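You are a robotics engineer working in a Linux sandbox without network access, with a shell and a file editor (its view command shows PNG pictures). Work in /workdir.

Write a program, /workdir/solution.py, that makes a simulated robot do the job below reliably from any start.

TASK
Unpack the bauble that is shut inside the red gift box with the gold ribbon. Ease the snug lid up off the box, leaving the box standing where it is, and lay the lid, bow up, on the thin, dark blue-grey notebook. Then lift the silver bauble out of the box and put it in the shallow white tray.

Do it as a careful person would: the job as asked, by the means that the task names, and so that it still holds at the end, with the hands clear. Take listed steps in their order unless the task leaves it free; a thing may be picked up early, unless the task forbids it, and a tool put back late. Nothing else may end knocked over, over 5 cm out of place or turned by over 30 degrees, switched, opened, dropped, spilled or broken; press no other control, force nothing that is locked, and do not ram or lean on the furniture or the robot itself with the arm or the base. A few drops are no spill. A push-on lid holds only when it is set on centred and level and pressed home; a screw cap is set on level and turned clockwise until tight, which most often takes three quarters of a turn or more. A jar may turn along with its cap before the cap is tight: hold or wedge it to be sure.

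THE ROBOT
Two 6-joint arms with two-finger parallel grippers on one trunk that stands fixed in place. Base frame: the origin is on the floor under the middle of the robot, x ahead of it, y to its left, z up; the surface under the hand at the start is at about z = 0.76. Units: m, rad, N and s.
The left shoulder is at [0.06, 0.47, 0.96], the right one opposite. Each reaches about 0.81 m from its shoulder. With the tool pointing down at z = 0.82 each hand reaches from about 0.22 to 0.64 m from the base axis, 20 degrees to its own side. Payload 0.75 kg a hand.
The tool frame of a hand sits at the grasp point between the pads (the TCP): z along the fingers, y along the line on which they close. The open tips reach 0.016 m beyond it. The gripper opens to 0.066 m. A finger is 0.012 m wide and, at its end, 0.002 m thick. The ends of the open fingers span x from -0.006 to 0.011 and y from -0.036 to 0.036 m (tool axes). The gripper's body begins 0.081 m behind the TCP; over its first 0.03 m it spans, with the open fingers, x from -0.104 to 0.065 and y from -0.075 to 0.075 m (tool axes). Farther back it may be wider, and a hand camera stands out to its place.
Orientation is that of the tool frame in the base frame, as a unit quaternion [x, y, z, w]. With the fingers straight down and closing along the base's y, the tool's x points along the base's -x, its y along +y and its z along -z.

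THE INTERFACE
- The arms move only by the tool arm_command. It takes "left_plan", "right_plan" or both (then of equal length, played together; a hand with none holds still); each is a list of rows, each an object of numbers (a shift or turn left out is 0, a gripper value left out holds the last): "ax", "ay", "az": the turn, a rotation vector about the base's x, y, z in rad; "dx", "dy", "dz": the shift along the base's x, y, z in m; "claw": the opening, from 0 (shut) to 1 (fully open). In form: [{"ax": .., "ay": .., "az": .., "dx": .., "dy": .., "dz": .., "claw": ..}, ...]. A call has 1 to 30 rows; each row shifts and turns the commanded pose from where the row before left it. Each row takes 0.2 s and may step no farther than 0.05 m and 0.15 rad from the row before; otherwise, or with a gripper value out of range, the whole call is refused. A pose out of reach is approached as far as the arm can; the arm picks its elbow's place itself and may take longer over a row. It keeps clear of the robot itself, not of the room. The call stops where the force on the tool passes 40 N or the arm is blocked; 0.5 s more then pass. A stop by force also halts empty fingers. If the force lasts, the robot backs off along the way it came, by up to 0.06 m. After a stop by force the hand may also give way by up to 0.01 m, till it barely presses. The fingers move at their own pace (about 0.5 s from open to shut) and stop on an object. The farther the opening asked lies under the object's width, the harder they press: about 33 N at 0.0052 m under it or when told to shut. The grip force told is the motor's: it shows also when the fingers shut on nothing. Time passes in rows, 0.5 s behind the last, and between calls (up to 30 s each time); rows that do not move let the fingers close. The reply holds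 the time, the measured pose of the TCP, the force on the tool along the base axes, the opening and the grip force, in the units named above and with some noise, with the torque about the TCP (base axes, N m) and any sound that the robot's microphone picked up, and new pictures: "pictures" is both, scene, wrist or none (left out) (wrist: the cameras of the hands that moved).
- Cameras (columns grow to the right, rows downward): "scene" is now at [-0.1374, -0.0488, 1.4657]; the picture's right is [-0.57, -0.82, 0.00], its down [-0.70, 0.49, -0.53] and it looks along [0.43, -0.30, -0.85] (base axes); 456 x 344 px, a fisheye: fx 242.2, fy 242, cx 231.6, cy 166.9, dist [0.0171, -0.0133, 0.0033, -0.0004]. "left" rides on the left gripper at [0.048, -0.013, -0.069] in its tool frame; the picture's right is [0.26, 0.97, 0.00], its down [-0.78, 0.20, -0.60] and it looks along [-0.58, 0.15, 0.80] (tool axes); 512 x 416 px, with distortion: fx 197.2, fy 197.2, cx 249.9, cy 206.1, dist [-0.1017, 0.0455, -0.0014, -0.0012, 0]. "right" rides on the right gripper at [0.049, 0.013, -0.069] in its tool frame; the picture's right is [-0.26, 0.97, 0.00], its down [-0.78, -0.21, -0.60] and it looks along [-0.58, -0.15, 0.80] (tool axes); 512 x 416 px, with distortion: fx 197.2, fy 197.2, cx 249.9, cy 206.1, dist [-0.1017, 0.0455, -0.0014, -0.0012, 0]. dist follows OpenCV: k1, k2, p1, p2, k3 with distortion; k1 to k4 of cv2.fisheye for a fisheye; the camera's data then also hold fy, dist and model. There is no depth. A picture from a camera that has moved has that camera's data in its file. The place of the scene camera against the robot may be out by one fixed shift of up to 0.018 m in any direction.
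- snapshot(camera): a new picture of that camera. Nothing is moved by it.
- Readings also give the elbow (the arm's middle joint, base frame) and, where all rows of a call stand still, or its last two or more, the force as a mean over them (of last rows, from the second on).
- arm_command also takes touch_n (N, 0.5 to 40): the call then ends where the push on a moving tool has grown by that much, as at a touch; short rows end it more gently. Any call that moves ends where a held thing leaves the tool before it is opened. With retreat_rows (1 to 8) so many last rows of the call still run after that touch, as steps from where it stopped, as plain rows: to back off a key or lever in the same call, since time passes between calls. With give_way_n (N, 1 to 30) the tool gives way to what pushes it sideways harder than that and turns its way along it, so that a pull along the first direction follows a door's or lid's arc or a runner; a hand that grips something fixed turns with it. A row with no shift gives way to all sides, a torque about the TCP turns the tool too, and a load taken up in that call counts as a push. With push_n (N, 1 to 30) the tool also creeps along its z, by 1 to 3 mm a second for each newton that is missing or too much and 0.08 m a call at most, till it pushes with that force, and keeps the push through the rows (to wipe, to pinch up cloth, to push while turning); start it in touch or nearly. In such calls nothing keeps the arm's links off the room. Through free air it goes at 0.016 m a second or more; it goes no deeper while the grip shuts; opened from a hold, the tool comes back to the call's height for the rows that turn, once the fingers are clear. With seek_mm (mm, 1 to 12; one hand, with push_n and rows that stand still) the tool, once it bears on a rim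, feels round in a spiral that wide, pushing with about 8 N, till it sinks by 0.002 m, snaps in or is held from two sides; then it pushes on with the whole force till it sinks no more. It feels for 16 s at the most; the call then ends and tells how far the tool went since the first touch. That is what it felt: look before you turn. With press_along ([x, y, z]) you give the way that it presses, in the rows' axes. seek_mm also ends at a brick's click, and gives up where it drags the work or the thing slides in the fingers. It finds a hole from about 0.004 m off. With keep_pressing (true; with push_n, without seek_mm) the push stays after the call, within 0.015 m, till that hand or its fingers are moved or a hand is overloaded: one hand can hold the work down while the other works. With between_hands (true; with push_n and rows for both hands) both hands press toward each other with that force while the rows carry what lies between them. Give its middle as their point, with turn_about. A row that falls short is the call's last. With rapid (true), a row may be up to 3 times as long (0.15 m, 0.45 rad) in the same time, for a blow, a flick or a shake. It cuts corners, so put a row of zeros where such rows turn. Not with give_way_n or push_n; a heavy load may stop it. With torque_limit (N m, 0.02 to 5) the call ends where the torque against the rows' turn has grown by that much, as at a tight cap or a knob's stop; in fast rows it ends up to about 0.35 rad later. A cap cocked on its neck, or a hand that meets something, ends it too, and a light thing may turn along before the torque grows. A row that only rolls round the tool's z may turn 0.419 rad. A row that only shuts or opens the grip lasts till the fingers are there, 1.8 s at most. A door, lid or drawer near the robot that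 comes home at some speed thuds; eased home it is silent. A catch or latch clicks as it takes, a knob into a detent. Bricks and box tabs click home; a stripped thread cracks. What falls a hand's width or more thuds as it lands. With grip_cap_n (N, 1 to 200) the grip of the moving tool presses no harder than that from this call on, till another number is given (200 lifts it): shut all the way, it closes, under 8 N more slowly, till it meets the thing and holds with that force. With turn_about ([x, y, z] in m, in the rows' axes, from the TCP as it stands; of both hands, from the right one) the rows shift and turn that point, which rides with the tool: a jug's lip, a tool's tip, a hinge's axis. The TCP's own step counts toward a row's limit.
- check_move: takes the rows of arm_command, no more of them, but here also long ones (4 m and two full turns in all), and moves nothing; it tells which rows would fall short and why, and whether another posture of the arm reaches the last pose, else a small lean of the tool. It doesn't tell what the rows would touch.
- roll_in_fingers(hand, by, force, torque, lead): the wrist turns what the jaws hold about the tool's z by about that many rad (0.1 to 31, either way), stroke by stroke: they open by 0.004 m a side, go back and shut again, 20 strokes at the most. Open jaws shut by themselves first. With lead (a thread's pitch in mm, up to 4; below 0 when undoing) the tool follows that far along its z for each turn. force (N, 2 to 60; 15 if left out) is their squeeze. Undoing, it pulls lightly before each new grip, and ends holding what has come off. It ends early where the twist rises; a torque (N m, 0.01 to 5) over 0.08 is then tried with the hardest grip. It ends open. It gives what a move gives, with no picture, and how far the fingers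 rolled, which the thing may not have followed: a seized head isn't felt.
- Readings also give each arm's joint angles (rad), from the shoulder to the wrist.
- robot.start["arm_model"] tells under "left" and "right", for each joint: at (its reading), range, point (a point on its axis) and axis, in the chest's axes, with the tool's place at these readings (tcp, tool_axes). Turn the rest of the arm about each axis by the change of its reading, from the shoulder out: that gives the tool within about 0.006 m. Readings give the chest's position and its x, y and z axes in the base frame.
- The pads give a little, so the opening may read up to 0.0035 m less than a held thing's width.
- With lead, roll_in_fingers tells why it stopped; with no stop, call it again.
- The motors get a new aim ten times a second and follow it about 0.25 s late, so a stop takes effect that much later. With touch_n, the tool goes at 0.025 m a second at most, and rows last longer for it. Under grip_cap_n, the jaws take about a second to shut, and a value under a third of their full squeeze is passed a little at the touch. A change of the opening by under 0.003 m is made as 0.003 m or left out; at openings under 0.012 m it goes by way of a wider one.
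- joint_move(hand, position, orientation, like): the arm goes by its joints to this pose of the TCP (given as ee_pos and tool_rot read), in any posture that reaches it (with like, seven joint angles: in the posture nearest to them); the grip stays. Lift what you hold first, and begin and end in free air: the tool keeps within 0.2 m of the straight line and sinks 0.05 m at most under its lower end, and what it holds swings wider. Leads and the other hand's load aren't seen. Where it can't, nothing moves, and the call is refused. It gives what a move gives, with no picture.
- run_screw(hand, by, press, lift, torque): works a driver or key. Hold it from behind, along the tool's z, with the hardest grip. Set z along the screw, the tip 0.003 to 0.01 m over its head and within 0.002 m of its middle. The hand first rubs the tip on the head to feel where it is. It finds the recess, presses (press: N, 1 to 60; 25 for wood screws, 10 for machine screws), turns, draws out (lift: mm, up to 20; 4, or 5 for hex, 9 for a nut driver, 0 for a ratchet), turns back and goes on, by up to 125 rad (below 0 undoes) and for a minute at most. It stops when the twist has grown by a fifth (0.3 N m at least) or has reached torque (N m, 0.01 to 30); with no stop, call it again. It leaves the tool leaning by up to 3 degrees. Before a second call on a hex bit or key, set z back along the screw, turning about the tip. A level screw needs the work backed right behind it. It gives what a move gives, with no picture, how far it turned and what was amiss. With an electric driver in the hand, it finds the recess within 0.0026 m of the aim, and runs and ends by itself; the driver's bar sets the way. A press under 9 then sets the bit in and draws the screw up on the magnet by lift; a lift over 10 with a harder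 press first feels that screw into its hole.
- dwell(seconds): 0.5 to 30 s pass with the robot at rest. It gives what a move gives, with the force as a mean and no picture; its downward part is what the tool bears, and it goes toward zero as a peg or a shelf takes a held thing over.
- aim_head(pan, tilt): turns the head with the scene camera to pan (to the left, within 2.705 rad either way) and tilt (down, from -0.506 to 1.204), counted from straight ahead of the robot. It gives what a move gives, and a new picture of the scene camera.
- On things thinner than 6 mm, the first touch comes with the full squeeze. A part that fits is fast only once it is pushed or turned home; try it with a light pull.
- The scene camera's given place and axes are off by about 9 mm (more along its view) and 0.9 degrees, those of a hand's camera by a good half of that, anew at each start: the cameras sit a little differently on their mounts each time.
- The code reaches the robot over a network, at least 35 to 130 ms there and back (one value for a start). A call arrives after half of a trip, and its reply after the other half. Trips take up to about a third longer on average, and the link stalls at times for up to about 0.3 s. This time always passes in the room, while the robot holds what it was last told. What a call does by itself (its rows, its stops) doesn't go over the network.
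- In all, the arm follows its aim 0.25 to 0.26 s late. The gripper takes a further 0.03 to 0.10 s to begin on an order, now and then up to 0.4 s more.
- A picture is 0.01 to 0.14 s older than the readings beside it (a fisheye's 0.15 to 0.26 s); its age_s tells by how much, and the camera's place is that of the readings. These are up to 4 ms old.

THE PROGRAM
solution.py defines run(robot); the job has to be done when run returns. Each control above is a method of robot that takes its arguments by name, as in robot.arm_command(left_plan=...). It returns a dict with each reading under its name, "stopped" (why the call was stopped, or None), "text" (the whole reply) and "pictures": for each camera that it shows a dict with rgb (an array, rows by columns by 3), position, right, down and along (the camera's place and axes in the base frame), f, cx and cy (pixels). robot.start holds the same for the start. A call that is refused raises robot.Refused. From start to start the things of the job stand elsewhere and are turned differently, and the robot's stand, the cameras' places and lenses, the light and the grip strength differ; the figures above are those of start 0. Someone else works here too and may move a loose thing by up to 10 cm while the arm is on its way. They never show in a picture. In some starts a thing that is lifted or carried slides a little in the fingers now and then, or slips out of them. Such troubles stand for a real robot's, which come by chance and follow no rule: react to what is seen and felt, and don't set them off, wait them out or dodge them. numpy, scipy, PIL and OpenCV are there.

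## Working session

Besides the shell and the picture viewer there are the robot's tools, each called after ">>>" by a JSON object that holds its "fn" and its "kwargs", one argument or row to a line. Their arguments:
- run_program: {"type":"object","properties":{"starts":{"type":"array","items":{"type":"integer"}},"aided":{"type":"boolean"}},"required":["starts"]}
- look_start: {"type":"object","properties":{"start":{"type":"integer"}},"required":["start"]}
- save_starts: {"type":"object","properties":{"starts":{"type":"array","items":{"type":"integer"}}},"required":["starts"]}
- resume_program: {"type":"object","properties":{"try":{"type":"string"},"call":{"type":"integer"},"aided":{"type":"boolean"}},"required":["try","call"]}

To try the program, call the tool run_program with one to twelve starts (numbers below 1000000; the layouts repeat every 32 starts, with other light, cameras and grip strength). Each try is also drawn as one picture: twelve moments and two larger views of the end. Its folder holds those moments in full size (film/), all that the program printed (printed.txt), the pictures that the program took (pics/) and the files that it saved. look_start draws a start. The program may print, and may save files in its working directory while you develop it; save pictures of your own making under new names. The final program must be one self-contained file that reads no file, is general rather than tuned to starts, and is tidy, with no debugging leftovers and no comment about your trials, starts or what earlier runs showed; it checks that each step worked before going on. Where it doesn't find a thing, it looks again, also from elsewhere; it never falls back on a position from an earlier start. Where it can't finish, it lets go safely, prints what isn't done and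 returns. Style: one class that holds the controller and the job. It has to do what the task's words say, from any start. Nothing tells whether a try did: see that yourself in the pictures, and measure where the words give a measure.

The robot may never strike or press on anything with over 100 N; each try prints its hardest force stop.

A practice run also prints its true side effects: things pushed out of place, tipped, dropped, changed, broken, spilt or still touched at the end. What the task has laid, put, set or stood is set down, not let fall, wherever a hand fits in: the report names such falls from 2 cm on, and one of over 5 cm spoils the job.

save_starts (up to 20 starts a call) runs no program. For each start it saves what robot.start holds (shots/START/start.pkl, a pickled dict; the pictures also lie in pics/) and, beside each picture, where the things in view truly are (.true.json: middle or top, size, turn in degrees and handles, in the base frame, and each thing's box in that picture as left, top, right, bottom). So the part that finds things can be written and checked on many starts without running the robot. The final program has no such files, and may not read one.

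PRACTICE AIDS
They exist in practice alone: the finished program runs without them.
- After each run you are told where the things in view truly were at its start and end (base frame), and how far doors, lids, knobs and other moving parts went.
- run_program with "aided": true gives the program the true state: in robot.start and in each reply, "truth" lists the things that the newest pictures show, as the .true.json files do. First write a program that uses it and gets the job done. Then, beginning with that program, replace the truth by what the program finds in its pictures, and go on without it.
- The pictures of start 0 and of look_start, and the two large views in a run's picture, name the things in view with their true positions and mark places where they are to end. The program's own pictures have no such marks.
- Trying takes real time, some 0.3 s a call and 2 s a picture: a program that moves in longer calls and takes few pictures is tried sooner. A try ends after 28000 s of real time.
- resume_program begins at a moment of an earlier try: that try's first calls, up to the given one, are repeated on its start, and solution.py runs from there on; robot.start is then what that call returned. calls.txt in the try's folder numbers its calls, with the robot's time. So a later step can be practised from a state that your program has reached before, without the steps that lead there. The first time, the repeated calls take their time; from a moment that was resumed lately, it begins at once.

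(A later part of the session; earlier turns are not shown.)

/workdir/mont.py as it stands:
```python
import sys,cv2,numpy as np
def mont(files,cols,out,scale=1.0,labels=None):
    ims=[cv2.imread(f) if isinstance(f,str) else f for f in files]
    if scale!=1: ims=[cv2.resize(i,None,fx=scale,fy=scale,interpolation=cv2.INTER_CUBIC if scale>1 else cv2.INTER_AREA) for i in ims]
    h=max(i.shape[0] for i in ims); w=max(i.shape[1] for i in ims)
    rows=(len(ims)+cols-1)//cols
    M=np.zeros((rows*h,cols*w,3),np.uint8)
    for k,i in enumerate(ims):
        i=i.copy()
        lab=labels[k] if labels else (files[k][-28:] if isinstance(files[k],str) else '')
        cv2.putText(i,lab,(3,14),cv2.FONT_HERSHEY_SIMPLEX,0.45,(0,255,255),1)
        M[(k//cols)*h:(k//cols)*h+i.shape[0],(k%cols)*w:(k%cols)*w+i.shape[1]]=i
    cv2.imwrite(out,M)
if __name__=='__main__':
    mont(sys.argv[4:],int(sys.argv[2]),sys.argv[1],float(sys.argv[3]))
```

View /workdir/v/a.png

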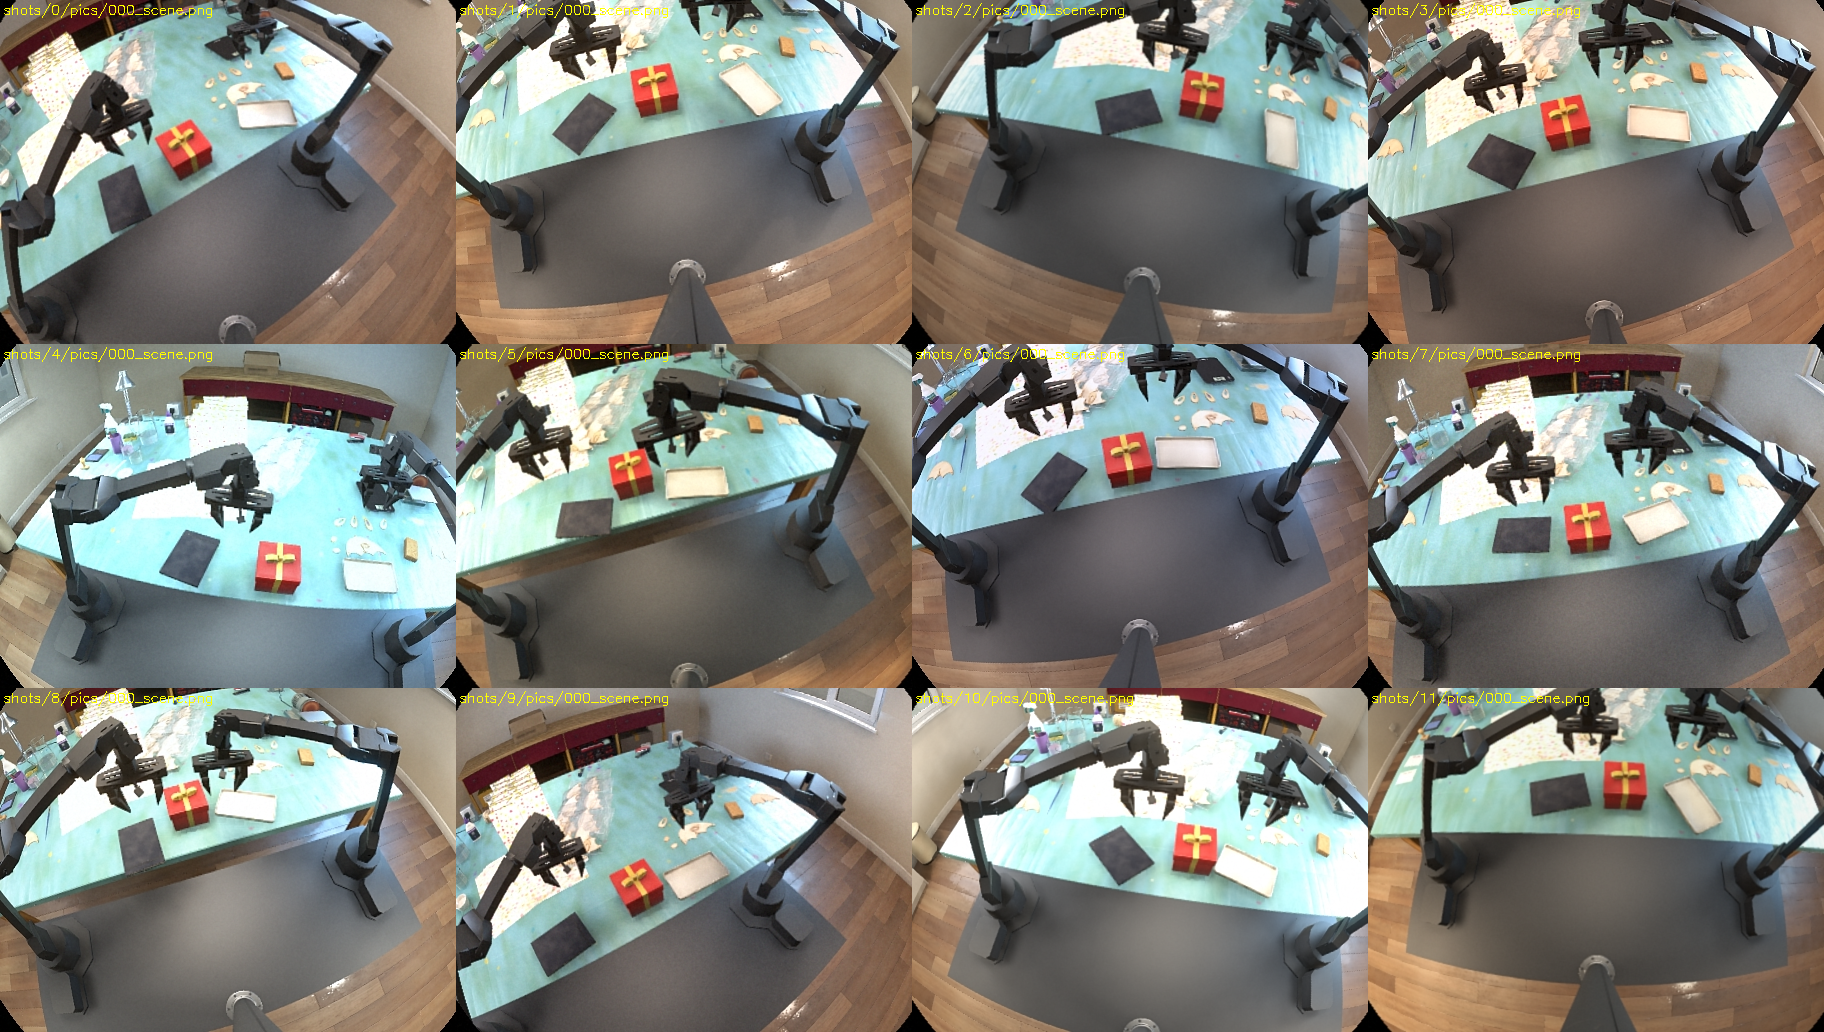

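View /workdir/v/b.png

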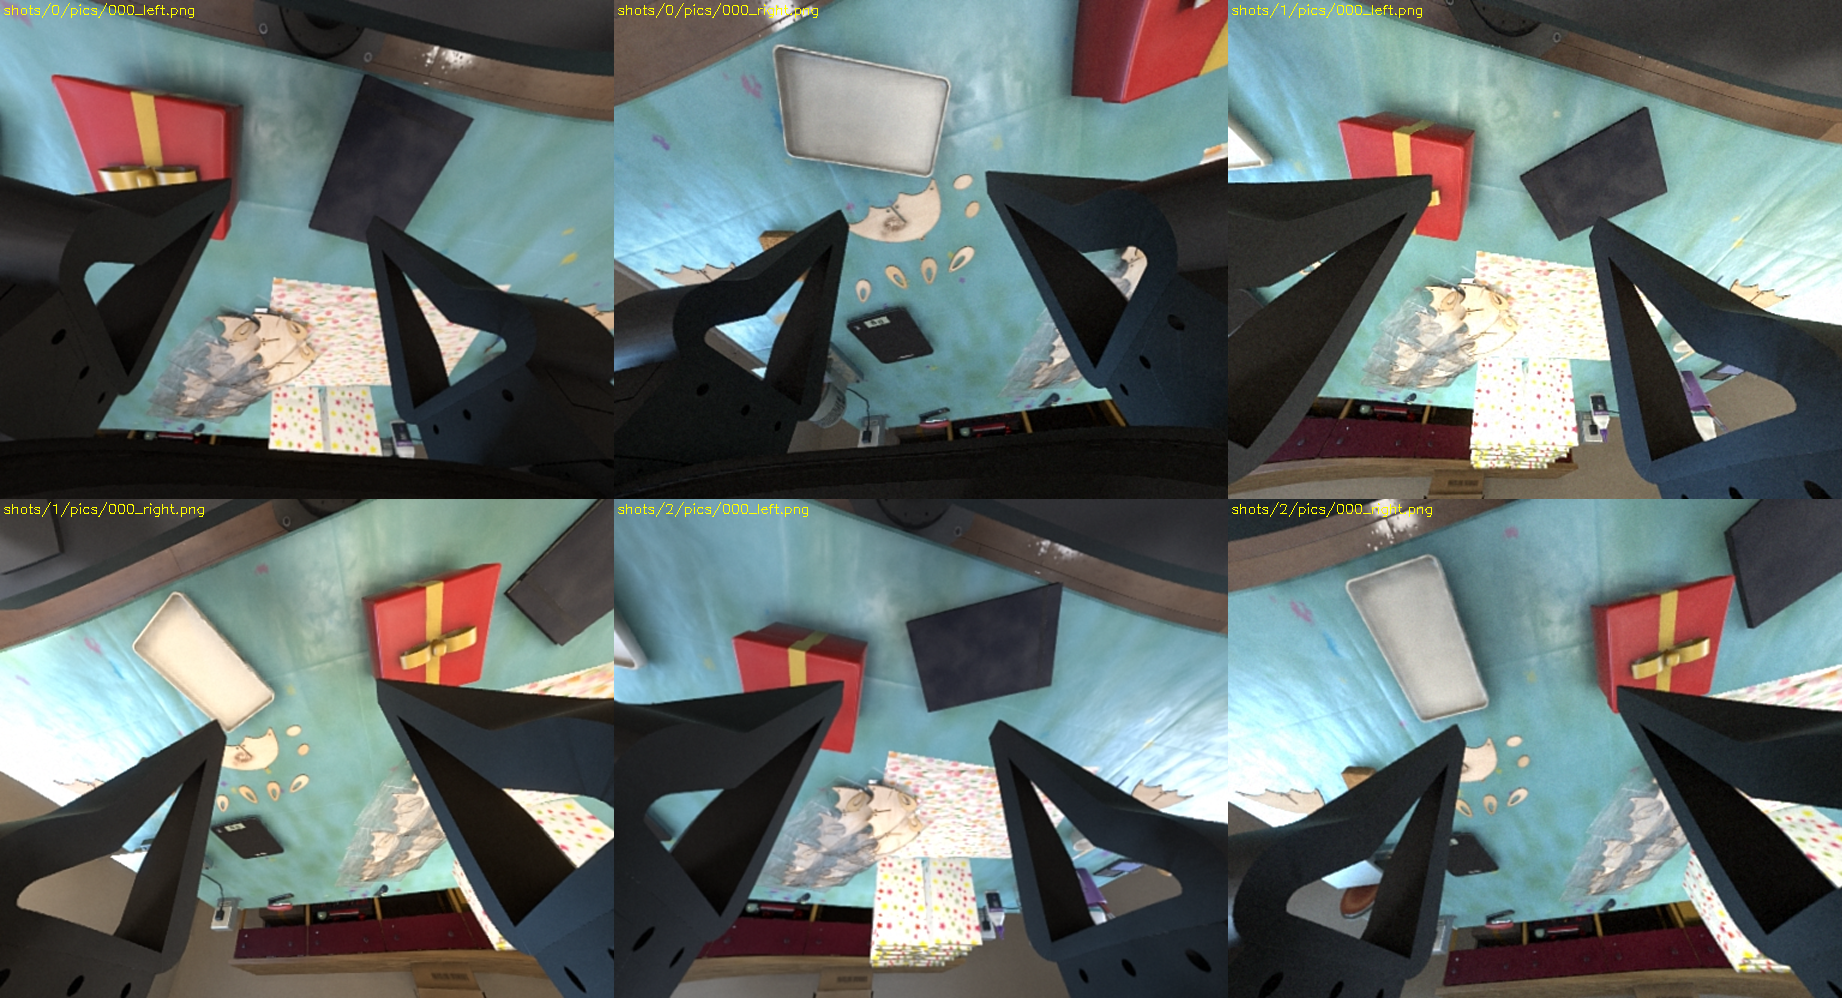

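```bash
cd /workdir; cat > t1.py <<'E'
import pickle,numpy as np
from scipy.spatial.transform import Rotation as R
np.set_printoptions(precision=4,suppress=True,linewidth=200)
for s in range(0,32,2):
    d=pickle.load(open(f'shots/{s}/start.pkl','rb'))
    o=[]
    for h in ('left','right'):
        p=d['pictures'][h]; Rm=R.from_quat(d[h+'_tool_rot']).as_matrix()
        o.append(f"{Rm.T@(p['position']-d[h+'_ee_pos'])} {Rm.T@p['along']} f{p['f']} {p['cx']} {p['cy']} {p['rgb'].shape[:2]}")
    p=d['pictures']['scene']
    print(s,*o,p['f'],p['cx'],p['cy'],p['rgb'].shape[:2],p['model'])
E
python3 t1.py; python3 - <<'E'
import json
for s in (0,1,5,20):
  for c in ('left','right'):
    print(s,c,[ (t['name'],t.get('centre')) for t in json.load(open(f'/workdir/shots/{s}/pics/000_{c}.true.json'))['things']])
E
```

```text
0 [ 0.0481 -0.0121 -0.0683] [-0.5752  0.1551  0.8032] f197.2 249.9 206.1 (416, 512) [ 0.0478  0.0117 -0.0676] [-0.576  -0.1493  0.8036] f197.2 249.9 206.1 (416, 512) 242.2 231.6 166.9 (344, 456) fisheye
2 [ 0.0475 -0.012  -0.068 ] [-0.5769  0.1549  0.802 ] f197.2 249.9 206.1 (416, 512) [ 0.0492  0.0122 -0.0681] [-0.5791 -0.1523  0.8009] f197.2 249.9 206.1 (416, 512) 242.2 231.6 166.9 (344, 456) fisheye
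4 [ 0.048  -0.0123 -0.0683] [-0.5759  0.1541  0.8028] f197.2 249.9 206.1 (416, 512) [ 0.0473  0.0114 -0.0683] [-0.5744 -0.1507  0.8046] f197.2 249.9 206.1 (416, 512) 242.2 231.6 166.9 (344, 456) fisheye
6 [ 0.0478 -0.0122 -0.0681] [-0.5773  0.1527  0.8022] f197.2 249.9 206.1 (416, 512) [ 0.0488  0.0117 -0.0678] [-0.5769 -0.1522  0.8025] f197.2 249.9 206.1 (416, 512) 242.2 231.6 166.9 (344, 456) fisheye
8 [ 0.0482 -0.0129 -0.0678] [-0.5772  0.154   0.8019] f197.2 249.9 206.1 (416, 512) [ 0.0463  0.0132 -0.0679] [-0.5772 -0.1527  0.8022] f197.2 249.9 206.1 (416, 512) 242.2 231.6 166.9 (344, 456) fisheye
10 [ 0.0473 -0.0131 -0.0684] [-0.577   0.1528  0.8024] f197.2 249.9 206.1 (416, 512) [ 0.0491  0.0134 -0.0683] [-0.5787 -0.1525  0.8011] f197.2 249.9 206.1 (416, 512) 242.2 231.6 166.9 (344, 456) fisheye
12 [ 0.0485 -0.0128 -0.0682] [-0.5776  0.1558  0.8013] f197.2 249.9 206.1 (416, 512) [ 0.0467  0.0116 -0.068 ] [-0.5777 -0.1498  0.8023] f197.2 249.9 206.1 (416, 512) 242.2 231.6 166.9 (344, 456) fisheye
14 [ 0.0473 -0.0129 -0.068 ] [-0.5777  0.1531  0.8018] f197.2 249.9 206.1 (416, 512) [ 0.0492  0.0134 -0.0678] [-0.5757 -0.153   0.8032] f197.2 249.9 206.1 (416, 512) 242.2 231.6 166.9 (344, 456) fisheye
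16 [ 0.0486 -0.013  -0.068 ] [-0.5773  0.1511  0.8024] f197.2 249.9 206.1 (416, 512) [ 0.0464  0.012  -0.068 ] [-0.5775 -0.1537  0.8018] f197.2 249.9 206.1 (416, 512) 242.2 231.6 166.9 (344, 456) fisheye
18 [ 0.0473 -0.0125 -0.0682] [-0.5764  0.1532  0.8027] f197.2 249.9 206.1 (416, 512) [ 0.0488  0.0131 -0.0684] [-0.575  -0.1528  0.8036] f197.2 249.9 206.1 (416, 512) 242.2 231.6 166.9 (344, 456) fisheye
20 [ 0.0473 -0.0133 -0.0681] [-0.5752  0.1555  0.8031] f197.2 249.9 206.1 (416, 512) [ 0.0489  0.0137 -0.068 ] [-0.5758 -0.1524  0.8033] f197.2 249.9 206.1 (416, 512) 242.2 231.6 166.9 (344, 456) fisheye
22 [ 0.0482 -0.0125 -0.0682] [-0.5771  0.1513  0.8026] f197.2 249.9 206.1 (416, 512) [ 0.0468  0.0118 -0.068 ] [-0.5777 -0.1542  0.8015] f197.2 249.9 206.1 (416, 512) 242.2 231.6 166.9 (344, 456) fisheye
24 [ 0.0473 -0.0123 -0.0685] [-0.5762  0.1534  0.8027] f197.2 249.9 206.1 (416, 512) [ 0.049   0.0119 -0.0682] [-0.5768 -0.1509  0.8028] f197.2 249.9 206.1 (416, 512) 242.2 231.6 166.9 (344, 456) fisheye
26 [ 0.0472 -0.0121 -0.068 ] [-0.5764  0.1517  0.803 ] f197.2 249.9 206.1 (416, 512) [ 0.0493  0.0118 -0.0682] [-0.5759 -0.153   0.8031] f197.2 249.9 206.1 (416, 512) 242.2 231.6 166.9 (344, 456) fisheye
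28 [ 0.0476 -0.0134 -0.0684] [-0.5763  0.1535  0.8027] f197.2 249.9 206.1 (416, 512) [ 0.0472  0.014  -0.0679] [-0.5762 -0.1529  0.8029] f197.2 249.9 206.1 (416, 512) 242.2 231.6 166.9 (344, 456) fisheye
30 [ 0.0483 -0.0133 -0.0682] [-0.5772  0.153   0.8021] f197.2 249.9 206.1 (416, 512) [ 0.0461  0.0132 -0.0677] [-0.5769 -0.1546  0.802 ] f197.2 249.9 206.1 (416, 512) 242.2 231.6 166.9 (344, 456) fisheye
0 left [('box lid', [0.335, -0.17, 0.857]), ('notebook', [0.326, 0.091, 0.766]), ('weighing tray', None), ('gift box', [0.335, -0.17, 0.808]), ('weighing tray', [0.334, -0.524, 0.77]), ('wooden oval', [0.475, -0.41, 0.761]), ('wooden umbrella', [0.516, -0.541, 0.761]), ('wooden oval', [0.53, -0.405, 0.761]), ('wooden raindrop', [0.635, -0.45, 0.761]), ('wooden raindrop', [0.645, -0.52, 0.761]), ('wooden raindrop', [0.64, -0.59, 0.761])]
0 right [('box lid', [0.335, -0.17, 0.857]), ('notebook', [0.326, 0.091, 0.766]), ('weighing tray', None), ('gift box', [0.335, -0.17, 0.808]), ('weighing tray', [0.334, -0.524, 0.77]), ('wooden oval', [0.475, -0.41, 0.761]), ('wooden umbrella', [0.516, -0.541, 0.761]), ('wooden oval', [0.53, -0.405, 0.761]), ('wooden raindrop', [0.635, -0.45, 0.761]), ('wooden raindrop', [0.645, -0.52, 0.761]), ('wooden raindrop', [0.64, -0.59, 0.761])]
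1 left [('box lid', [0.38, -0.028, 0.857]), ('notebook', [0.352, 0.243, 0.766]), ('weighing tray', None), ('gift box', [0.38, -0.028, 0.808]), ('weighing tray', [0.349, -0.375, 0.77]), ('wooden oval', [0.52, -0.268, 0.761]), ('wooden oval', [0.575, -0.263, 0.761])]
1 right [('box lid', [0.38, -0.028, 0.857]), ('notebook', [0.352, 0.243, 0.766]), ('weighing tray', None), ('gift box', [0.38, -0.028, 0.808]), ('weighing tray', [0.349, -0.375, 0.77]), ('wooden oval', [0.52, -0.268, 0.761]), ('wooden oval', [0.575, -0.263, 0.761])]
5 left [('box lid', [0.48, -0.008, 0.857]), ('notebook', [0.382, 0.199, 0.766]), ('weighing tray', None), ('weighing tray', [0.398, -0.229, 0.77]), ('gift box', [0.48, -0.008, 0.808])]
5 right [('box lid', [0.48, -0.008, 0.857]), ('notebook', [0.382, 0.199, 0.766]), ('weighing tray', None), ('weighing tray', [0.398, -0.229, 0.77]), ('gift box', [0.48, -0.008, 0.808])]
20 left [('box lid', [0.53, -0.024, 0.857]), ('notebook', [0.419, 0.173, 0.766]), ('weighing tray', None), ('gift box', [0.53, -0.024, 0.808]), ('weighing tray', [0.454, -0.264, 0.77])]
20 right [('box lid', [0.53, -0.024, 0.857]), ('notebook', [0.419, 0.173, 0.766]), ('weighing tray', None), ('gift box', [0.53, -0.024, 0.808]), ('weighing tray', [0.454, -0.264, 0.77])]
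```

>>> {"fn": "look_start", "kwargs": {
  "start": 20
}}

```text
t: 0.0
left_ee_pos: [0.3282, 0.1326, 1.0078]
left_tool_rot: [0.001, 1.0, 0.004, -0.004]
left_contact_force: [-1.2, 0.1, -1.0]
left_torque: [-0.01, 0.01, 0.01]
left_gripper_width: 0.0659
left_grasp_force: 0.1
left_joint angles: [0.899, 0.26, 0.0, 1.4, 0.002, 1.494, 0.895]
left_elbow: [0.1441, 0.3639, 1.2349]
right_ee_pos: [0.3053, -0.18, 1.0851]
right_tool_rot: [0.0, 1.0, -0.004, -0.003]
right_contact_force: [-1.1, 0.2, 0.2]
right_torque: [0.03, -0.03, 0.02]
right_gripper_width: 0.0659
right_grasp_force: 0.2
right_joint angles: [0.869, 0.082, 0.0, 1.388, 0.0, 1.684, 0.867]
right_elbow: [0.1141, -0.4059, 1.254]
chest position: [0.0, 0.0001, 0.9598]
chest axes: [[1.0, -0.0002, 0.0], [0.0002, 1.0, 0.0], [0.0, 0.0, 1.0]]
head pan, tilt: [0.098, 0.71]
pictures: runs/003_start20/pics/000_scene.png, runs/003_start20/pics/000_right.png, runs/003_start20/pics/000_left.png
```

```bash
cd /workdir; python3 - <<'E'
import cv2
from mont import mont
a=cv2.imread('shots/1/pics/000_right.png')[40:170,290:430]
b=cv2.imread('shots/2/pics/000_right.png')[50:180,290:430]
c=cv2.imread('shots/0/pics/000_left.png')[50:180,60:200]
d=cv2.imread('shots/7/pics/000_scene.png')[130:220,170:270]
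mont([a,b,c,d],2,'v/a.png',5)
E
```

```text
(no output)
```

View /workdir/v/a.png

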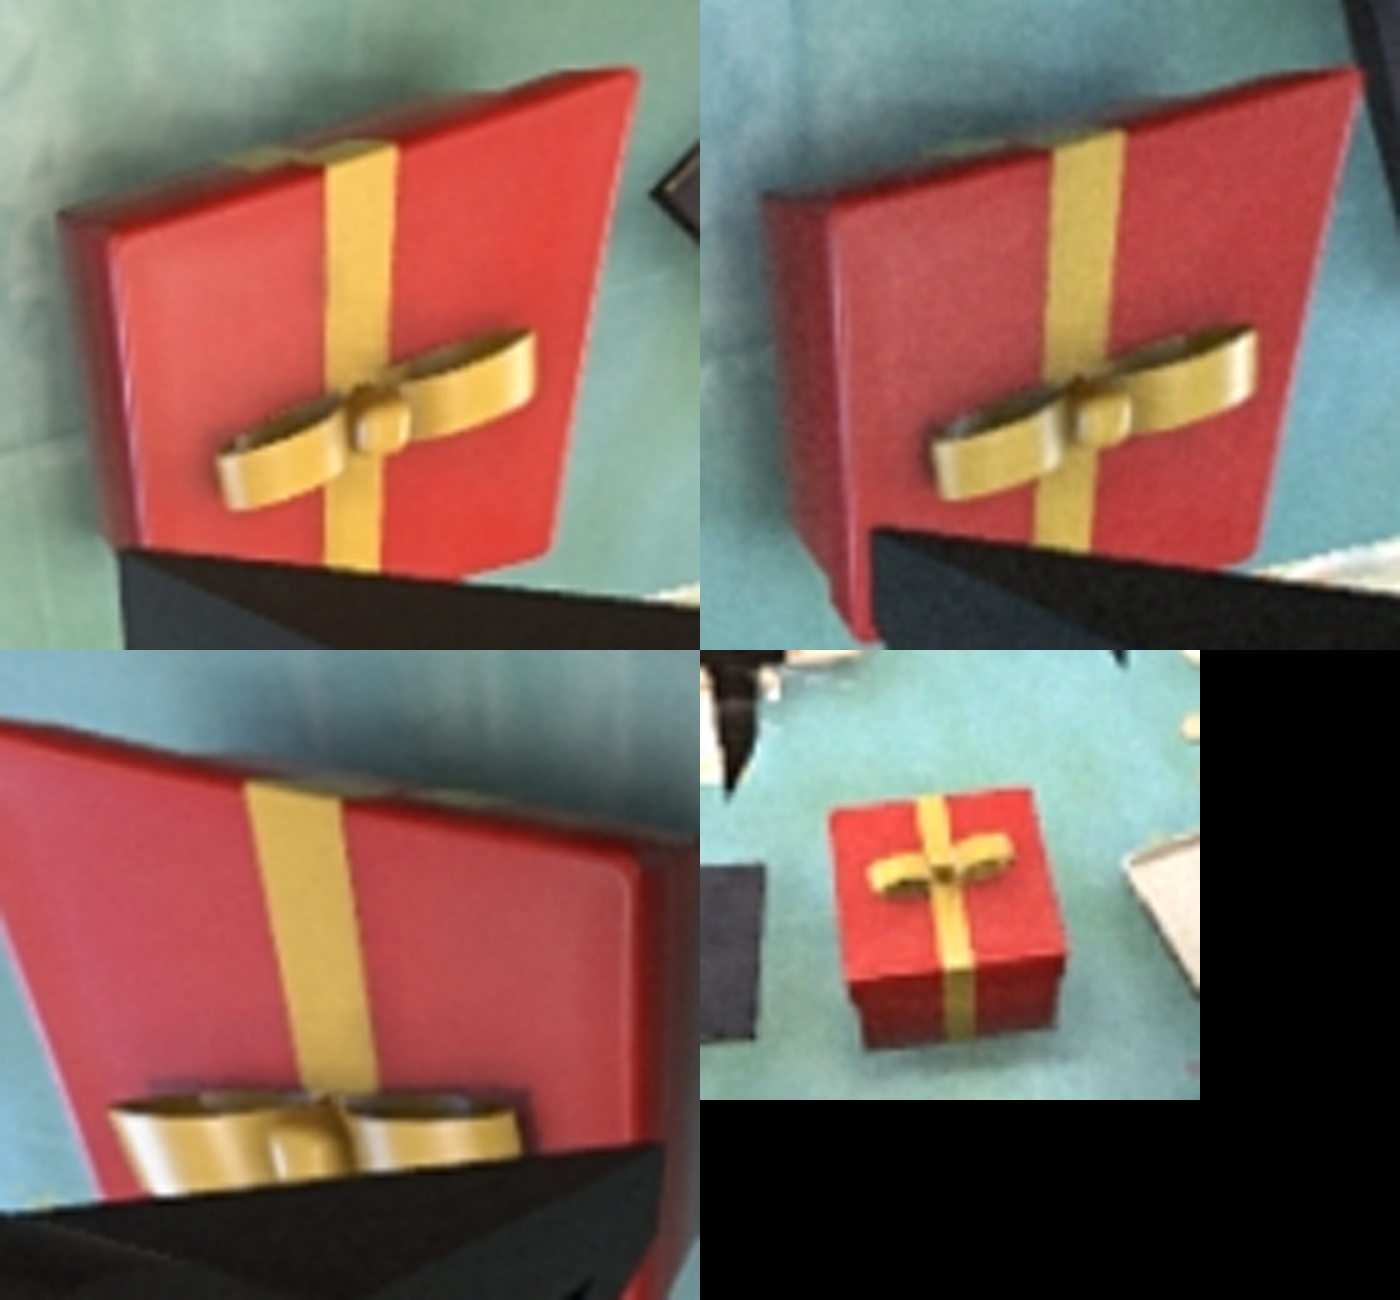

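```bash
cd /workdir; cat > lib.py <<'E'
import numpy as np, cv2, pickle
from scipy.spatial.transform import Rotation as Rot
np.set_printoptions(precision=4,suppress=True,linewidth=200)
DOWN=np.diag([-1.,1.,-1.])
def rv(v): return Rot.from_rotvec(np.asarray(v,float)).as_matrix()
def lg(M): return Rot.from_matrix(M).as_rotvec()
def tool(yaw,tilt):
    """yaw about z of DOWN, then pitch about the tool's y (positive: fingers point away from camera side)"""
    return rv([0,0,yaw])@rv([0,-tilt,0])@DOWN
class Arm:
    def __init__(s,m,chest):
        k=[0,1,3,4,5,6]
        s.at=np.array(m['at'])[k]; s.rng=np.array(m['range'])[k]
        s.pt=np.array(m['point'])[k]+chest; s.ax=np.array(m['axis'])[k]; s.ax/=np.linalg.norm(s.ax,axis=1)[:,None]
        s.p0=np.array(m['tcp'])+chest; s.R0=Rot.from_matrix(np.array(m['tool_axes']).T).as_matrix()
    def fk(s,q,jac=False):
        R=np.eye(3);t=np.zeros(3);A=[];P=[]
        for i in range(6):
            A.append(R@s.ax[i]);P.append(R@s.pt[i]+t)
            Ri=cv2.Rodrigues(s.ax[i]*(q[i]-s.at[i]))[0]
            t=t+R@(s.pt[i]-Ri@s.pt[i]);R=R@Ri
        p=R@s.p0+t;R=R@s.R0
        if not jac: return p,R
        A=np.array(A);P=np.array(P)
        return p,R,np.vstack([np.cross(A,p-P).T,A.T]),P
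    def ik(s,p,R,q0):
        q=np.array(q0,float)
        for it in range(80):
            pp,RR,J,_=s.fk(q,True)
            e=np.r_[p-pp,0.2*lg(R@RR.T)];J=J*np.r_[1,1,1,.2,.2,.2][:,None]
            if np.linalg.norm(e)<1e-4: break
            dq=J.T@np.linalg.solve(J@J.T+1e-4*np.eye(6),e)
            dq*=min(1,0.4/np.abs(dq).max())
            q=np.clip(q+dq,s.rng[:,0],s.rng[:,1])
        return q,np.linalg.norm(e)
class Dev:
    def __init__(s,robot):
        s.r=robot;s.last=robot.start;s.log=[('start',None,robot.start)]
        s.cmd={h:s.pose(h) for h in('left','right')}
    def pose(s,h): return np.array(s.last[h+'_ee_pos']),Rot.from_quat(s.last[h+'_tool_rot']).as_matrix()
    def call(s,name,**k):
        o=getattr(s.r,name)(**k); s.log.append((name,k,o))
        if 'left_ee_pos' in o: s.last=o
        return o
    def save(s): pickle.dump(s.log,open('log.pkl','wb'))
    def show(s,h,tag=''):
        p,R=s.pose(h);c,C=s.cmd[h];L=s.last
        print(f"{len(s.log)-1:3d} {tag} t={L['t']:.1f} {h} p={p} err={(p-c)*1000} rerr={np.degrees(lg(R@C.T)).round(1)} F={L[h+'_contact_force']} T={L[h+'_torque']} w={L[h+'_gripper_width']} g={L[h+'_grasp_force']} stop={L['stopped']}")
    def move(s,h,p=None,R=None,claw=None,step=0.03,turn=0.14,hold=0,tag='',**k):
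        c,C=s.cmd[h]
        p=c if p is None else np.array(p,float);R=C if R is None else R
        d=p-c;w=lg(R@C.T)
        n=max(1,int(np.ceil(max(np.linalg.norm(d)/step,np.linalg.norm(w)/turn))))
        row=dict(zip(('dx','dy','dz','ax','ay','az'),map(float,np.r_[d,w]/n)))
        if claw is not None: row['claw']=claw
        rows=[row]*n+[{'dx':0.}]*hold
        while rows:
            kk=dict(k)
            if len(rows)>30: kk.pop('pictures',None)
            o=s.call('arm_command',**{h+'_plan':rows[:30]},**kk);rows=rows[30:]
            if o['stopped']: break
        s.cmd[h]=(p,R)
        s.show(h,tag)
        if o['stopped']: print(o['text']); s.cmd[h]=s.pose(h)
        return o
    def settle(s,h,p,R,n=2):
        for i in range(n):
            a,A=s.pose(h);c,C=s.cmd[h]
            s.move(h,c+(p-a),R@A.T@C,tag='settle')
    def truth(s,name,o=None):
        for t in (o or s.last).get('truth',[]) if isinstance((o or s.last).get('truth',[]),list) else (o or s.last)['truth']['things']:
            if t['name']==name and 'centre' in t: return t
E
cat > t2.py <<'E'
from lib import *
import json
for s in range(32):
    d=pickle.load(open(f'shots/{s}/start.pkl','rb'))
    th={t['name']:t for t in json.load(open(f'shots/{s}/pics/000_scene.true.json'))['things'] if 'centre' in t}
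    b=np.array(th['gift box']['centre']);n=np.array(th['notebook']['centre']);t=np.array(th['weighing tray']['centre'])
    L=np.array([.06,.47]);Rr=np.array([.06,-.47])
    f=lambda a,c:round(np.linalg.norm(a[:2]-c),3)
    print(s,'box L',f(b,L),'R',f(b,Rr),' note L',f(n,L),'R',f(n,Rr),' tray L',f(t,L),'R',f(t,Rr), 'b-n',f(b,n[:2]),'b-t',f(b,t[:2]))
A=Arm(d['arm_model']['left'],np.array(d['chest position']))
print(A.fk(A.at),A.rng)
for q in ([0,0,1.57,0,1.57,0],[0,0,0.035,0,0,0],[0,1.2,0.035,0,0,0]):
    print(A.fk(q,True)[3],A.fk(q))
E
python3 t2.py
```

```text
0 box L 0.697 R 0.407  note L 0.463 R 0.621  tray L 1.031 R 0.279 b-n 0.261 b-t 0.354
1 box L 0.592 R 0.546  note L 0.37 R 0.77  tray L 0.893 R 0.304 b-n 0.272 b-t 0.348
2 box L 0.644 R 0.532  note L 0.398 R 0.691  tray L 0.91 R 0.295 b-n 0.256 b-t 0.33
3 box L 0.594 R 0.544  note L 0.37 R 0.738  tray L 0.861 R 0.294 b-n 0.252 b-t 0.322
4 box L 0.597 R 0.474  note L 0.37 R 0.76  tray L 0.95 R 0.284 b-n 0.305 b-t 0.368
5 box L 0.636 R 0.624  note L 0.421 R 0.742  tray L 0.776 R 0.415 b-n 0.229 b-t 0.236
6 box L 0.598 R 0.475  note L 0.381 R 0.713  tray L 0.804 R 0.328 b-n 0.263 b-t 0.218
7 box L 0.612 R 0.493  note L 0.447 R 0.714  tray L 0.859 R 0.339 b-n 0.238 b-t 0.262
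8 box L 0.649 R 0.612  note L 0.444 R 0.733  tray L 0.811 R 0.441 b-n 0.222 b-t 0.225
9 box L 0.703 R 0.418  note L 0.407 R 0.683  tray L 0.898 R 0.26 b-n 0.331 b-t 0.227
10 box L 0.634 R 0.507  note L 0.412 R 0.709  tray L 0.808 R 0.348 b-n 0.256 b-t 0.208
11 box L 0.629 R 0.511  note L 0.443 R 0.7  tray L 0.855 R 0.324 b-n 0.228 b-t 0.262
12 box L 0.575 R 0.562  note L 0.359 R 0.813  tray L 0.829 R 0.386 b-n 0.291 b-t 0.279
13 box L 0.671 R 0.474  note L 0.371 R 0.721  tray L 0.843 R 0.315 b-n 0.329 b-t 0.209
14 box L 0.648 R 0.44  note L 0.469 R 0.647  tray L 0.913 R 0.293 b-n 0.228 b-t 0.279
15 box L 0.646 R 0.534  note L 0.419 R 0.704  tray L 0.865 R 0.339 b-n 0.248 b-t 0.27
16 box L 0.718 R 0.492  note L 0.446 R 0.702  tray L 0.958 R 0.3 b-n 0.306 b-t 0.304
17 box L 0.579 R 0.559  note L 0.314 R 0.852  tray L 0.781 R 0.32 b-n 0.348 b-t 0.267
18 box L 0.564 R 0.573  note L 0.317 R 0.871  tray L 0.806 R 0.287 b-n 0.346 b-t 0.319
19 box L 0.645 R 0.533  note L 0.375 R 0.756  tray L 0.781 R 0.445 b-n 0.306 b-t 0.15
20 box L 0.682 R 0.648  note L 0.466 R 0.736  tray L 0.833 R 0.445 b-n 0.226 b-t 0.252
21 box L 0.6 R 0.538  note L 0.34 R 0.777  tray L 0.853 R 0.275 b-n 0.303 b-t 0.318
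22 box L 0.659 R 0.485  note L 0.455 R 0.645  tray L 0.891 R 0.3 b-n 0.221 b-t 0.27
23 box L 0.569 R 0.568  note L 0.303 R 0.9  tray L 0.854 R 0.279 b-n 0.384 b-t 0.353
24 box L 0.701 R 0.506  note L 0.468 R 0.636  tray L 0.872 R 0.331 b-n 0.24 b-t 0.23
25 box L 0.585 R 0.552  note L 0.437 R 0.737  tray L 0.815 R 0.324 b-n 0.207 b-t 0.282
26 box L 0.601 R 0.479  note L 0.431 R 0.706  tray L 0.843 R 0.276 b-n 0.24 b-t 0.268
27 box L 0.594 R 0.544  note L 0.328 R 0.826  tray L 0.759 R 0.348 b-n 0.338 b-t 0.22
28 box L 0.555 R 0.583  note L 0.4 R 0.71  tray L 0.744 R 0.4 b-n 0.171 b-t 0.227
29 box L 0.659 R 0.485  note L 0.432 R 0.679  tray L 0.939 R 0.303 b-n 0.254 b-t 0.315
30 box L 0.599 R 0.539  note L 0.405 R 0.694  tray L 0.912 R 0.288 b-n 0.211 b-t 0.364
31 box L 0.691 R 0.398  note L 0.494 R 0.673  tray L 0.982 R 0.232 b-n 0.292 b-t 0.315
(array([0.396 , 0.4702, 1.0361]), array([[-0.9999,  0.0009, -0.0113],
       [ 0.0009,  1.    , -0.0014],
       [ 0.0113, -0.0014, -0.9999]])) [[-3.0543  3.0543]
 [-1.8151  1.2217]
 [ 0.0349  3.1067]
 [-3.0543  3.0543]
 [-1.8326  2.1991]
 [-3.0543  3.0543]]
[[0.0602 0.47   0.912 ]
 [0.0602 0.47   0.96  ]
 [0.1198 0.47   1.26  ]
 [0.3197 0.47   1.2602]
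 [0.4197 0.47   1.2603]
 [0.4199 0.47   1.1556]] (array([0.4202, 0.47  , 1.0606]), array([[-1.    , -0.0007,  0.0025],
       [-0.0007,  1.    ,  0.    ],
       [-0.0025,  0.    , -1.    ]]))
[[0.0602 0.47   0.912 ]
 [0.0602 0.47   0.96  ]
 [0.1198 0.47   1.26  ]
 [0.1267 0.47   1.4598]
 [0.1302 0.47   1.5598]
 [0.1339 0.47   1.6644]] (array([0.1371, 0.47  , 1.7594]), array([[ 0.9994,  0.0008,  0.0341],
       [-0.0008,  1.    , -0.    ],
       [-0.0341, -0.    ,  0.9994]]))
[[0.0602 0.47   0.912 ]
 [0.0602 0.47   0.96  ]
 [0.3614 0.47   1.0132]
 [0.5501 0.47   1.0791]
 [0.6446 0.47   1.1121]
 [0.7435 0.47   1.1466]] (array([0.8331, 0.47  , 1.178 ]), array([[ 0.3304,  0.0003,  0.9438],
       [-0.0008,  1.    , -0.    ],
       [-0.9438, -0.0007,  0.3304]]))
```

```bash
cd /workdir; cat > e1.py <<'E'
def run(robot):
    D=Dev(robot)
    try:
        print(type(robot.start['truth']), str(robot.start['truth'])[:300])
        lid=np.array(D.truth('box lid')['centre']); k=np.array([lid[0],lid[1],0.875])
        D.call('aim_head',pan=0.0,tilt=0.9)
        D.move('right',[0.36,-0.33,1.0],tool(np.pi/2,0.6),pictures='wrist')
        D.move('left',tag='zero');D.move('left',tag='zero')
        R=tool(np.pi/2,-0.5)
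        D.move('left',k+[0,0.05,0.15],tool(np.pi/2,-0.5),pictures='both')
        D.move('left',tag='zero');D.move('left',tag='zero')
        D.call('snapshot',camera='right')
        D.move('left',k+[0,0.0,0.08],R,pictures='both')
        D.settle('left',k+[0,0,0.04],R)
        D.move('left',pictures='both');D.call('snapshot',camera='right')
        D.move('left',claw=0.5,hold=3,pictures='wrist')
        D.move('left',claw=0.0,hold=3,pictures='wrist')
        D.move('left',claw=1.0,hold=3)
        D.move('left',k+[0,0.03,0.13],R)
        R=tool(-np.pi/2,0.5)
        D.move('left',k+[0,0.03,0.13],tool(0,0.0))
        D.move('left',k+[0,0.03,0.13],R,pictures='both')
        D.settle('left',k+[0,0,0.04],R)
        D.move('left',pictures='both');D.call('snapshot',camera='right')
        print(D.last['text'])
    finally: D.save()
E
cat lib.py e1.py > solution.py
```

```text
(no output)
```

>>> {"fn": "run_program", "kwargs": {
  "starts": [1],
  "aided": true
}}

```text
start 1: the program ran to its end; ended at 30 s after 23 calls; force stops 0; side effects: none; picture: runs/004_start1/film.png
truly, at the start (base frame, m): box lid middle [0.38, -0.028, 0.857], turned -90.0 degrees; notebook middle [0.352, 0.243, 0.766], turned -47.0 degrees; weighing tray top [0.349, -0.375, 0.764], turned -159.0 degrees; gift box middle [0.38, -0.028, 0.808], turned -90.0 degrees; weighing tray middle [0.349, -0.375, 0.77], turned -159.0 degrees; wooden oval middle [0.52, -0.268, 0.761], turned -80.0 degrees; wooden oval middle [0.575, -0.263, 0.761], turned -40.0 degrees
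truly, at the end (base frame, m): box lid middle [0.38, -0.028, 0.857], turned -90.0 degrees; notebook middle [0.352, 0.243, 0.766], turned -47.0 degrees; weighing tray top [0.349, -0.375, 0.764], turned -159.0 degrees; gift box middle [0.38, -0.028, 0.808], turned -90.0 degrees; weighing tray middle [0.349, -0.375, 0.77], turned -159.0 degrees; wooden oval middle [0.52, -0.268, 0.761], turned -80.0 degrees; wooden umbrella middle [0.561, -0.399, 0.761], turned -82.0 degrees; wooden oval middle [0.575, -0.263, 0.761], turned -40.0 degrees; craft kit in cellophane middle [0.77, 0.027, 0.785], turned -120.0 degrees; wooden raindrop middle [0.68, -0.308, 0.761], turned -50.0 degrees; wooden raindrop middle [0.69, -0.378, 0.761], turned -15.0 degrees; craft kit in cellophane middle [0.802, -0.043, 0.776], turned -121.0 degrees; wooden raindrop middle [0.685, -0.448, 0.761], turned 10.0 degrees; sanding block middle [0.55, -0.638, 0.775], turned -20.0 degrees
 -0.08] w=0.0661 g=0.1 stop=None
 12  t=14.4 left p=[ 0.3802 -0.0279  0.9125] err=[-1.6  1.2  1.1] rerr=[ 1.3 -0.6  0.3] F=[1.9, -4.1, 4.6] T=[0.2, 0.07, -0.08] w=0.0661 g=0.2 stop=None
 14  t=16.1 left p=[ 0.3799 -0.0264  0.9113] err=[-1.9  2.7 -0.1] rerr=[ 1.6 -0.1  0.3] F=[-11.2, 12.6, -0.7] T=[-0.22, -0.31, 0.13] w=0.033 g=0.2 stop=None
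 15  t=17.7 left p=[ 0.3798 -0.0266  0.9112] err=[-2.   2.5 -0.2] rerr=[ 1.6 -0.2  0.3] F=[-4.6, 5.9, 2.1] T=[0.08, -0.07, 0.01] w=0.0 g=19.8 stop=None
 16  t=19.6 left p=[ 0.3797 -0.0268  0.9112] err=[-2.1  2.3 -0.2] rerr=[ 1.6 -0.   0.2] F=[-4.5, 3.8, 1.3] T=[0.06, -0.08, 0.01] w=0.0658 g=0.1 stop=None
 17  t=21.0 left p=[0.379  0.0017 0.9829] err=[ -1.   -0.3 -22.1] rerr=[2.9 1.  0.3] F=[-1.2, -0.6, -7.9] T=[-0.28, -0.15, 0.1] w=0.0658 g=0.0 stop=None
 18  t=23.6 left p=[0.3794 0.0043 1.0048] err=[-0.6  2.3 -0.2] rerr=[-5.5  5.2 22.6] F=[-6.4, 9.0, -1.2] T=[-0.39, -0.13, 0.08] w=0.0658 g=0.1 stop=None
 19  t=26.6 left p=[0.3796 0.0026 0.9876] err=[ -0.4   0.6 -17.4] rerr=[ 7.  17.3 16.9] F=[16.8, -18.7, 3.5] T=[0.15, -0.02, -0.03] w=0.0658 g=0.0 stop=None
 20 settle t=28.0 left p=[ 0.3799 -0.0243  0.9202] err=[ -0.5   4.3 -12.2] rerr=[ 6.8 18.  16.1] F=[10.4, -12.1, 1.6] T=[0.31, 0.11, -0.11] w=0.0658 g=0.1 stop=None
 21 settle t=28.8 left p=[ 0.3778 -0.0269  0.9189] err=[-2.7  5.4 -8.3] rerr=[ 6.2 17.6 15.9] F=[-5.4, 7.7, -1.0] T=[0.24, 0.29, -0.13] w=0.0658 g=0.0 stop=None
 22  t=29.5 left p=[ 0.3778 -0.0271  0.9191] err=[-2.7  5.2 -8.1] rerr=[ 6.2 17.6 15.9] F=[-7.2, 10.7, -2.0] T=[0.14, 0.28, -0.09] w=0.0658 g=0.1 stop=None
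t: 29.5
left_ee_pos: [0.3778, -0.0271, 0.9191]
left_tool_rot: [0.687, 0.682, -0.175, 0.177]
left_contact_force: [-7.2, 10.7, -2.0]
left_mean force: [-7.65, 11.05, -1.54]
left_torque: [0.14, 0.28, -0.09]
left_gripper_width: 0.0658
left_grasp_force: 0.1
left_joint angles: [0.901, 0.614, 0.0, 1.215, 0.377, 0.941, -0.845]
left_elbow: [0.1982, 0.2961, 1.171]
right_ee_pos: [0.3579, -0.3317, 1.0042]
right_tool_rot: [-0.673, 0.676, 0.217, 0.205]
right_contact_force: [-2.9, 0.3, 0.7]
right_mean force: [-2.64, 0.15, 0.98]
right_torque: [-0.07, -0.05, -0.02]
right_gripper_width: 0.0661
right_grasp_force: 0.0
right_joint angles: [0.082, -0.136, 0.0, 2.037, 0.639, 1.271, -1.691]
right_elbow: [0.0779, -0.4689, 1.2649]
left joints allow a turn about the tool's z of: [2.094, -3.84]
chest position: [0.0, 0.0002, 0.96]
chest axes: [[1.0, 0.0, 0.0], [0.0, 1.0, 0.0], [0.0, 0.0, 1.0]]
head pan, tilt: [0.0, 0.902]
```

```bash
cd /workdir; ls runs/004_start1 runs/004_start1/pics; head -16 runs/004_start1/printed.txt; cat runs/004_start1/calls.txt | head -8; python3 mont.py v/a.png 4 0.9 runs/004_start1/pics/0{01,05,06,07,08,09,1}*.png
```

```text
runs/004_start1:
calls.txt
film
film.png
log.pkl
pics
printed.txt
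solution.py

runs/004_start1/pics:
000_left.json
000_left.png
000_right.json
000_right.png
000_scene.json
000_scene.png
001_scene.json
001_scene.png
002_right.json
002_right.png
005_left.json
005_left.png
005_scene.json
005_scene.png
008_right.json
008_right.png
009_left.json
009_left.png
009_scene.json
009_scene.png
012_left.json
012_left.png
012_scene.json
012_scene.png
013_right.json
013_right.png
014_left.json
014_left.png
015_left.json
015_left.png
020_left.json
020_left.png
020_scene.json
020_scene.png
023_left.json
023_left.png
023_scene.json
023_scene.png
024_right.json
024_right.png
<class 'list'> [{'name': 'box lid', 'centre': [0.38, -0.028, 0.857], 'size': [0.139, 0.139, 0.052], 'yaw': -90.0, 'tilt': 0, 'foot_top_z': [0.831, 0.883]}, {'name': 'notebook', 'centre': [0.352, 0.243, 0.766], 'size': [0.21, 0.148, 0.012], 'yaw': -47.0, 'tilt': 0, 'foot_top_z': [0.76, 0.772]}, {'name': 'weighing t
  2  t=4.3 right p=[ 0.3591 -0.3311  1.0073] err=[-0.9 -1.1  7.3] rerr=[0.3 0.2 0.1] F=[0.0, 0.4, 4.4] T=[-0.15, -0.28, -0.18] w=0.0661 g=0.1 stop=None
  3 zero t=5.1 left p=[0.2707 0.1045 1.0712] err=[ 0.1 -0.2 -0.2] rerr=[-0.1  0.   0. ] F=[0.5, -1.4, 1.5] T=[0.23, 0.16, -0.06] w=0.0661 g=0.2 stop=None
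  4 zero t=5.8 left p=[0.2707 0.1045 1.0712] err=[ 0.1 -0.2 -0.2] rerr=[-0.1  0.   0. ] F=[0.4, -0.8, 0.5] T=[0.24, 0.14, -0.03] w=0.0661 g=0.0 stop=None
  5  t=8.9 left p=[0.3784 0.0222 1.0288] err=[-1.6  0.2  3.8] rerr=[ 1.3 -0.7  0. ] F=[2.0, -2.0, 6.2] T=[0.21, 0.29, -0.09] w=0.0661 g=0.1 stop=None
  6 zero t=9.7 left p=[0.3787 0.0221 1.0286] err=[-1.3  0.1  3.6] rerr=[ 1.3 -0.6  0.2] F=[2.4, -1.8, 5.6] T=[0.23, 0.31, -0.16] w=0.0661 g=0.0 stop=None
  7 zero t=10.5 left p=[0.3787 0.0221 1.0283] err=[-1.3  0.1  3.3] rerr=[ 1.3 -0.6  0.2] F=[1.9, -2.3, 5.8] T=[0.21, 0.32, -0.16] w=0.0661 g=0.2 stop=None
  9  t=11.7 left p=[ 0.3784 -0.0229  0.9553] err=[-1.6  5.1  0.3] rerr=[ 2.  -0.1  0.4] F=[-11.5, 15.4, -1.4] T=[0.22, 0.3, -0.1] w=0.0661 g=0.2 stop=None
 10 settle t=12.8 left p=[ 0.3798 -0.032   0.9183] err=[-1.8  1.1  3.6] rerr=[ 1.5 -0.6  0.4] F=[1.7, -2.8, 5.2] T=[0.34, 0.18, -0.12] w=0.0661 g=0.1 stop=None
 11 settle t=13.6 left p=[ 0.3803 -0.0281  0.9128] err=[-1.5  1.   1.4] rerr=[ 1.2 -0.7  0.3] F=[2.6, -4.0, 3.9] T=[0.22, 0.07, -0.08] w=0.0661 g=0.1 stop=None
 12  t=14.4 left p=[ 0.3802 -0.0279  0.9125] err=[-1.6  1.2  1.1] rerr=[ 1.3 -0.6  0.3] F=[1.9, -4.1, 4.6] T=[0.2, 0.07, -0.08] w=0.0661 g=0.2 stop=None
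 14  t=16.1 left p=[ 0.3799 -0.0264  0.9113] err=[-1.9  2.7 -0.1] rerr=[ 1.6 -0.1  0.3] F=[-11.2, 12.6, -0.7] T=[-0.22, -0.31, 0.13] w=0.033 g=0.2 stop=None
 15  t=17.7 left p=[ 0.3798 -0.0266  0.9112] err=[-2.   2.5 -0.2] rerr=[ 1.6 -0.2  0.3] F=[-4.6, 5.9, 2.1] T=[0.08, -0.07, 0.01] w=0.0 g=19.8 stop=None
 16  t=19.6 left p=[ 0.3797 -0.0268  0.9112] err=[-2.1  2.3 -0.2] rerr=[ 1.6 -0.   0.2] F=[-4.5, 3.8, 1.3] T=[0.06, -0.08, 0.01] w=0.0658 g=0.1 stop=None
 17  t=21.0 left p=[0.379  0.0017 0.9829] err=[ -1.   -0.3 -22.1] rerr=[2.9 1.  0.3] F=[-1.2, -0.6, -7.9] T=[-0.28, -0.15, 0.1] w=0.0658 g=0.0 stop=None
 18  t=23.6 left p=[0.3794 0.0043 1.0048] err=[-0.6  2.3 -0.2] rerr=[-5.5  5.2 22.6] F=[-6.4, 9.0, -1.2] T=[-0.39, -0.13, 0.08] w=0.0658 g=0.1 stop=None
1 1.3 s aim_head
2 4.3 s arm_command
3 5.1 s arm_command
4 5.8 s arm_command
5 8.9 s arm_command
6 9.7 s arm_command
7 10.5 s arm_command
8 10.5 s snapshot[ WARN:0@0.027] global loadsave.cpp:275 findDecoder imread_('runs/004_start1/pics/006*.png'): can't open/read file: check file path/integrity
[ WARN:0@0.027] global loadsave.cpp:275 findDecoder imread_('runs/004_start1/pics/007*.png'): can't open/read file: check file path/integrity
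Traceback (most recent call last):
  File "/workdir/mont.py", line 15, in <module>
    mont(sys.argv[4:],int(sys.argv[2]),sys.argv[1],float(sys.argv[3]))
    ~~~~^^^^^^^^^^^^^^^^^^^^^^^^^^^^^^^^^^^^^^^^^^^^^^^^^^^^^^^^^^^^^^
  File "/workdir/mont.py", line 4, in mont
    if scale!=1: ims=[cv2.resize(i,None,fx=scale,fy=scale,interpolation=cv2.INTER_CUBIC if scale>1 else cv2.INTER_AREA) for i in ims]
                      ~~~~~~~~~~^^^^^^^^^^^^^^^^^^^^^^^^^^^^^^^^^^^^^^^^^^^^^^^^^^^^^^^^^^^^^^^^^^^^^^^^^^^^^^^^^^^^^^^
cv2.error: OpenCV(4.12.0) /io/opencv/modules/imgproc/src/resize.cpp:4208: error: (-215:Assertion failed) !ssize.empty() in function 'resize'
```

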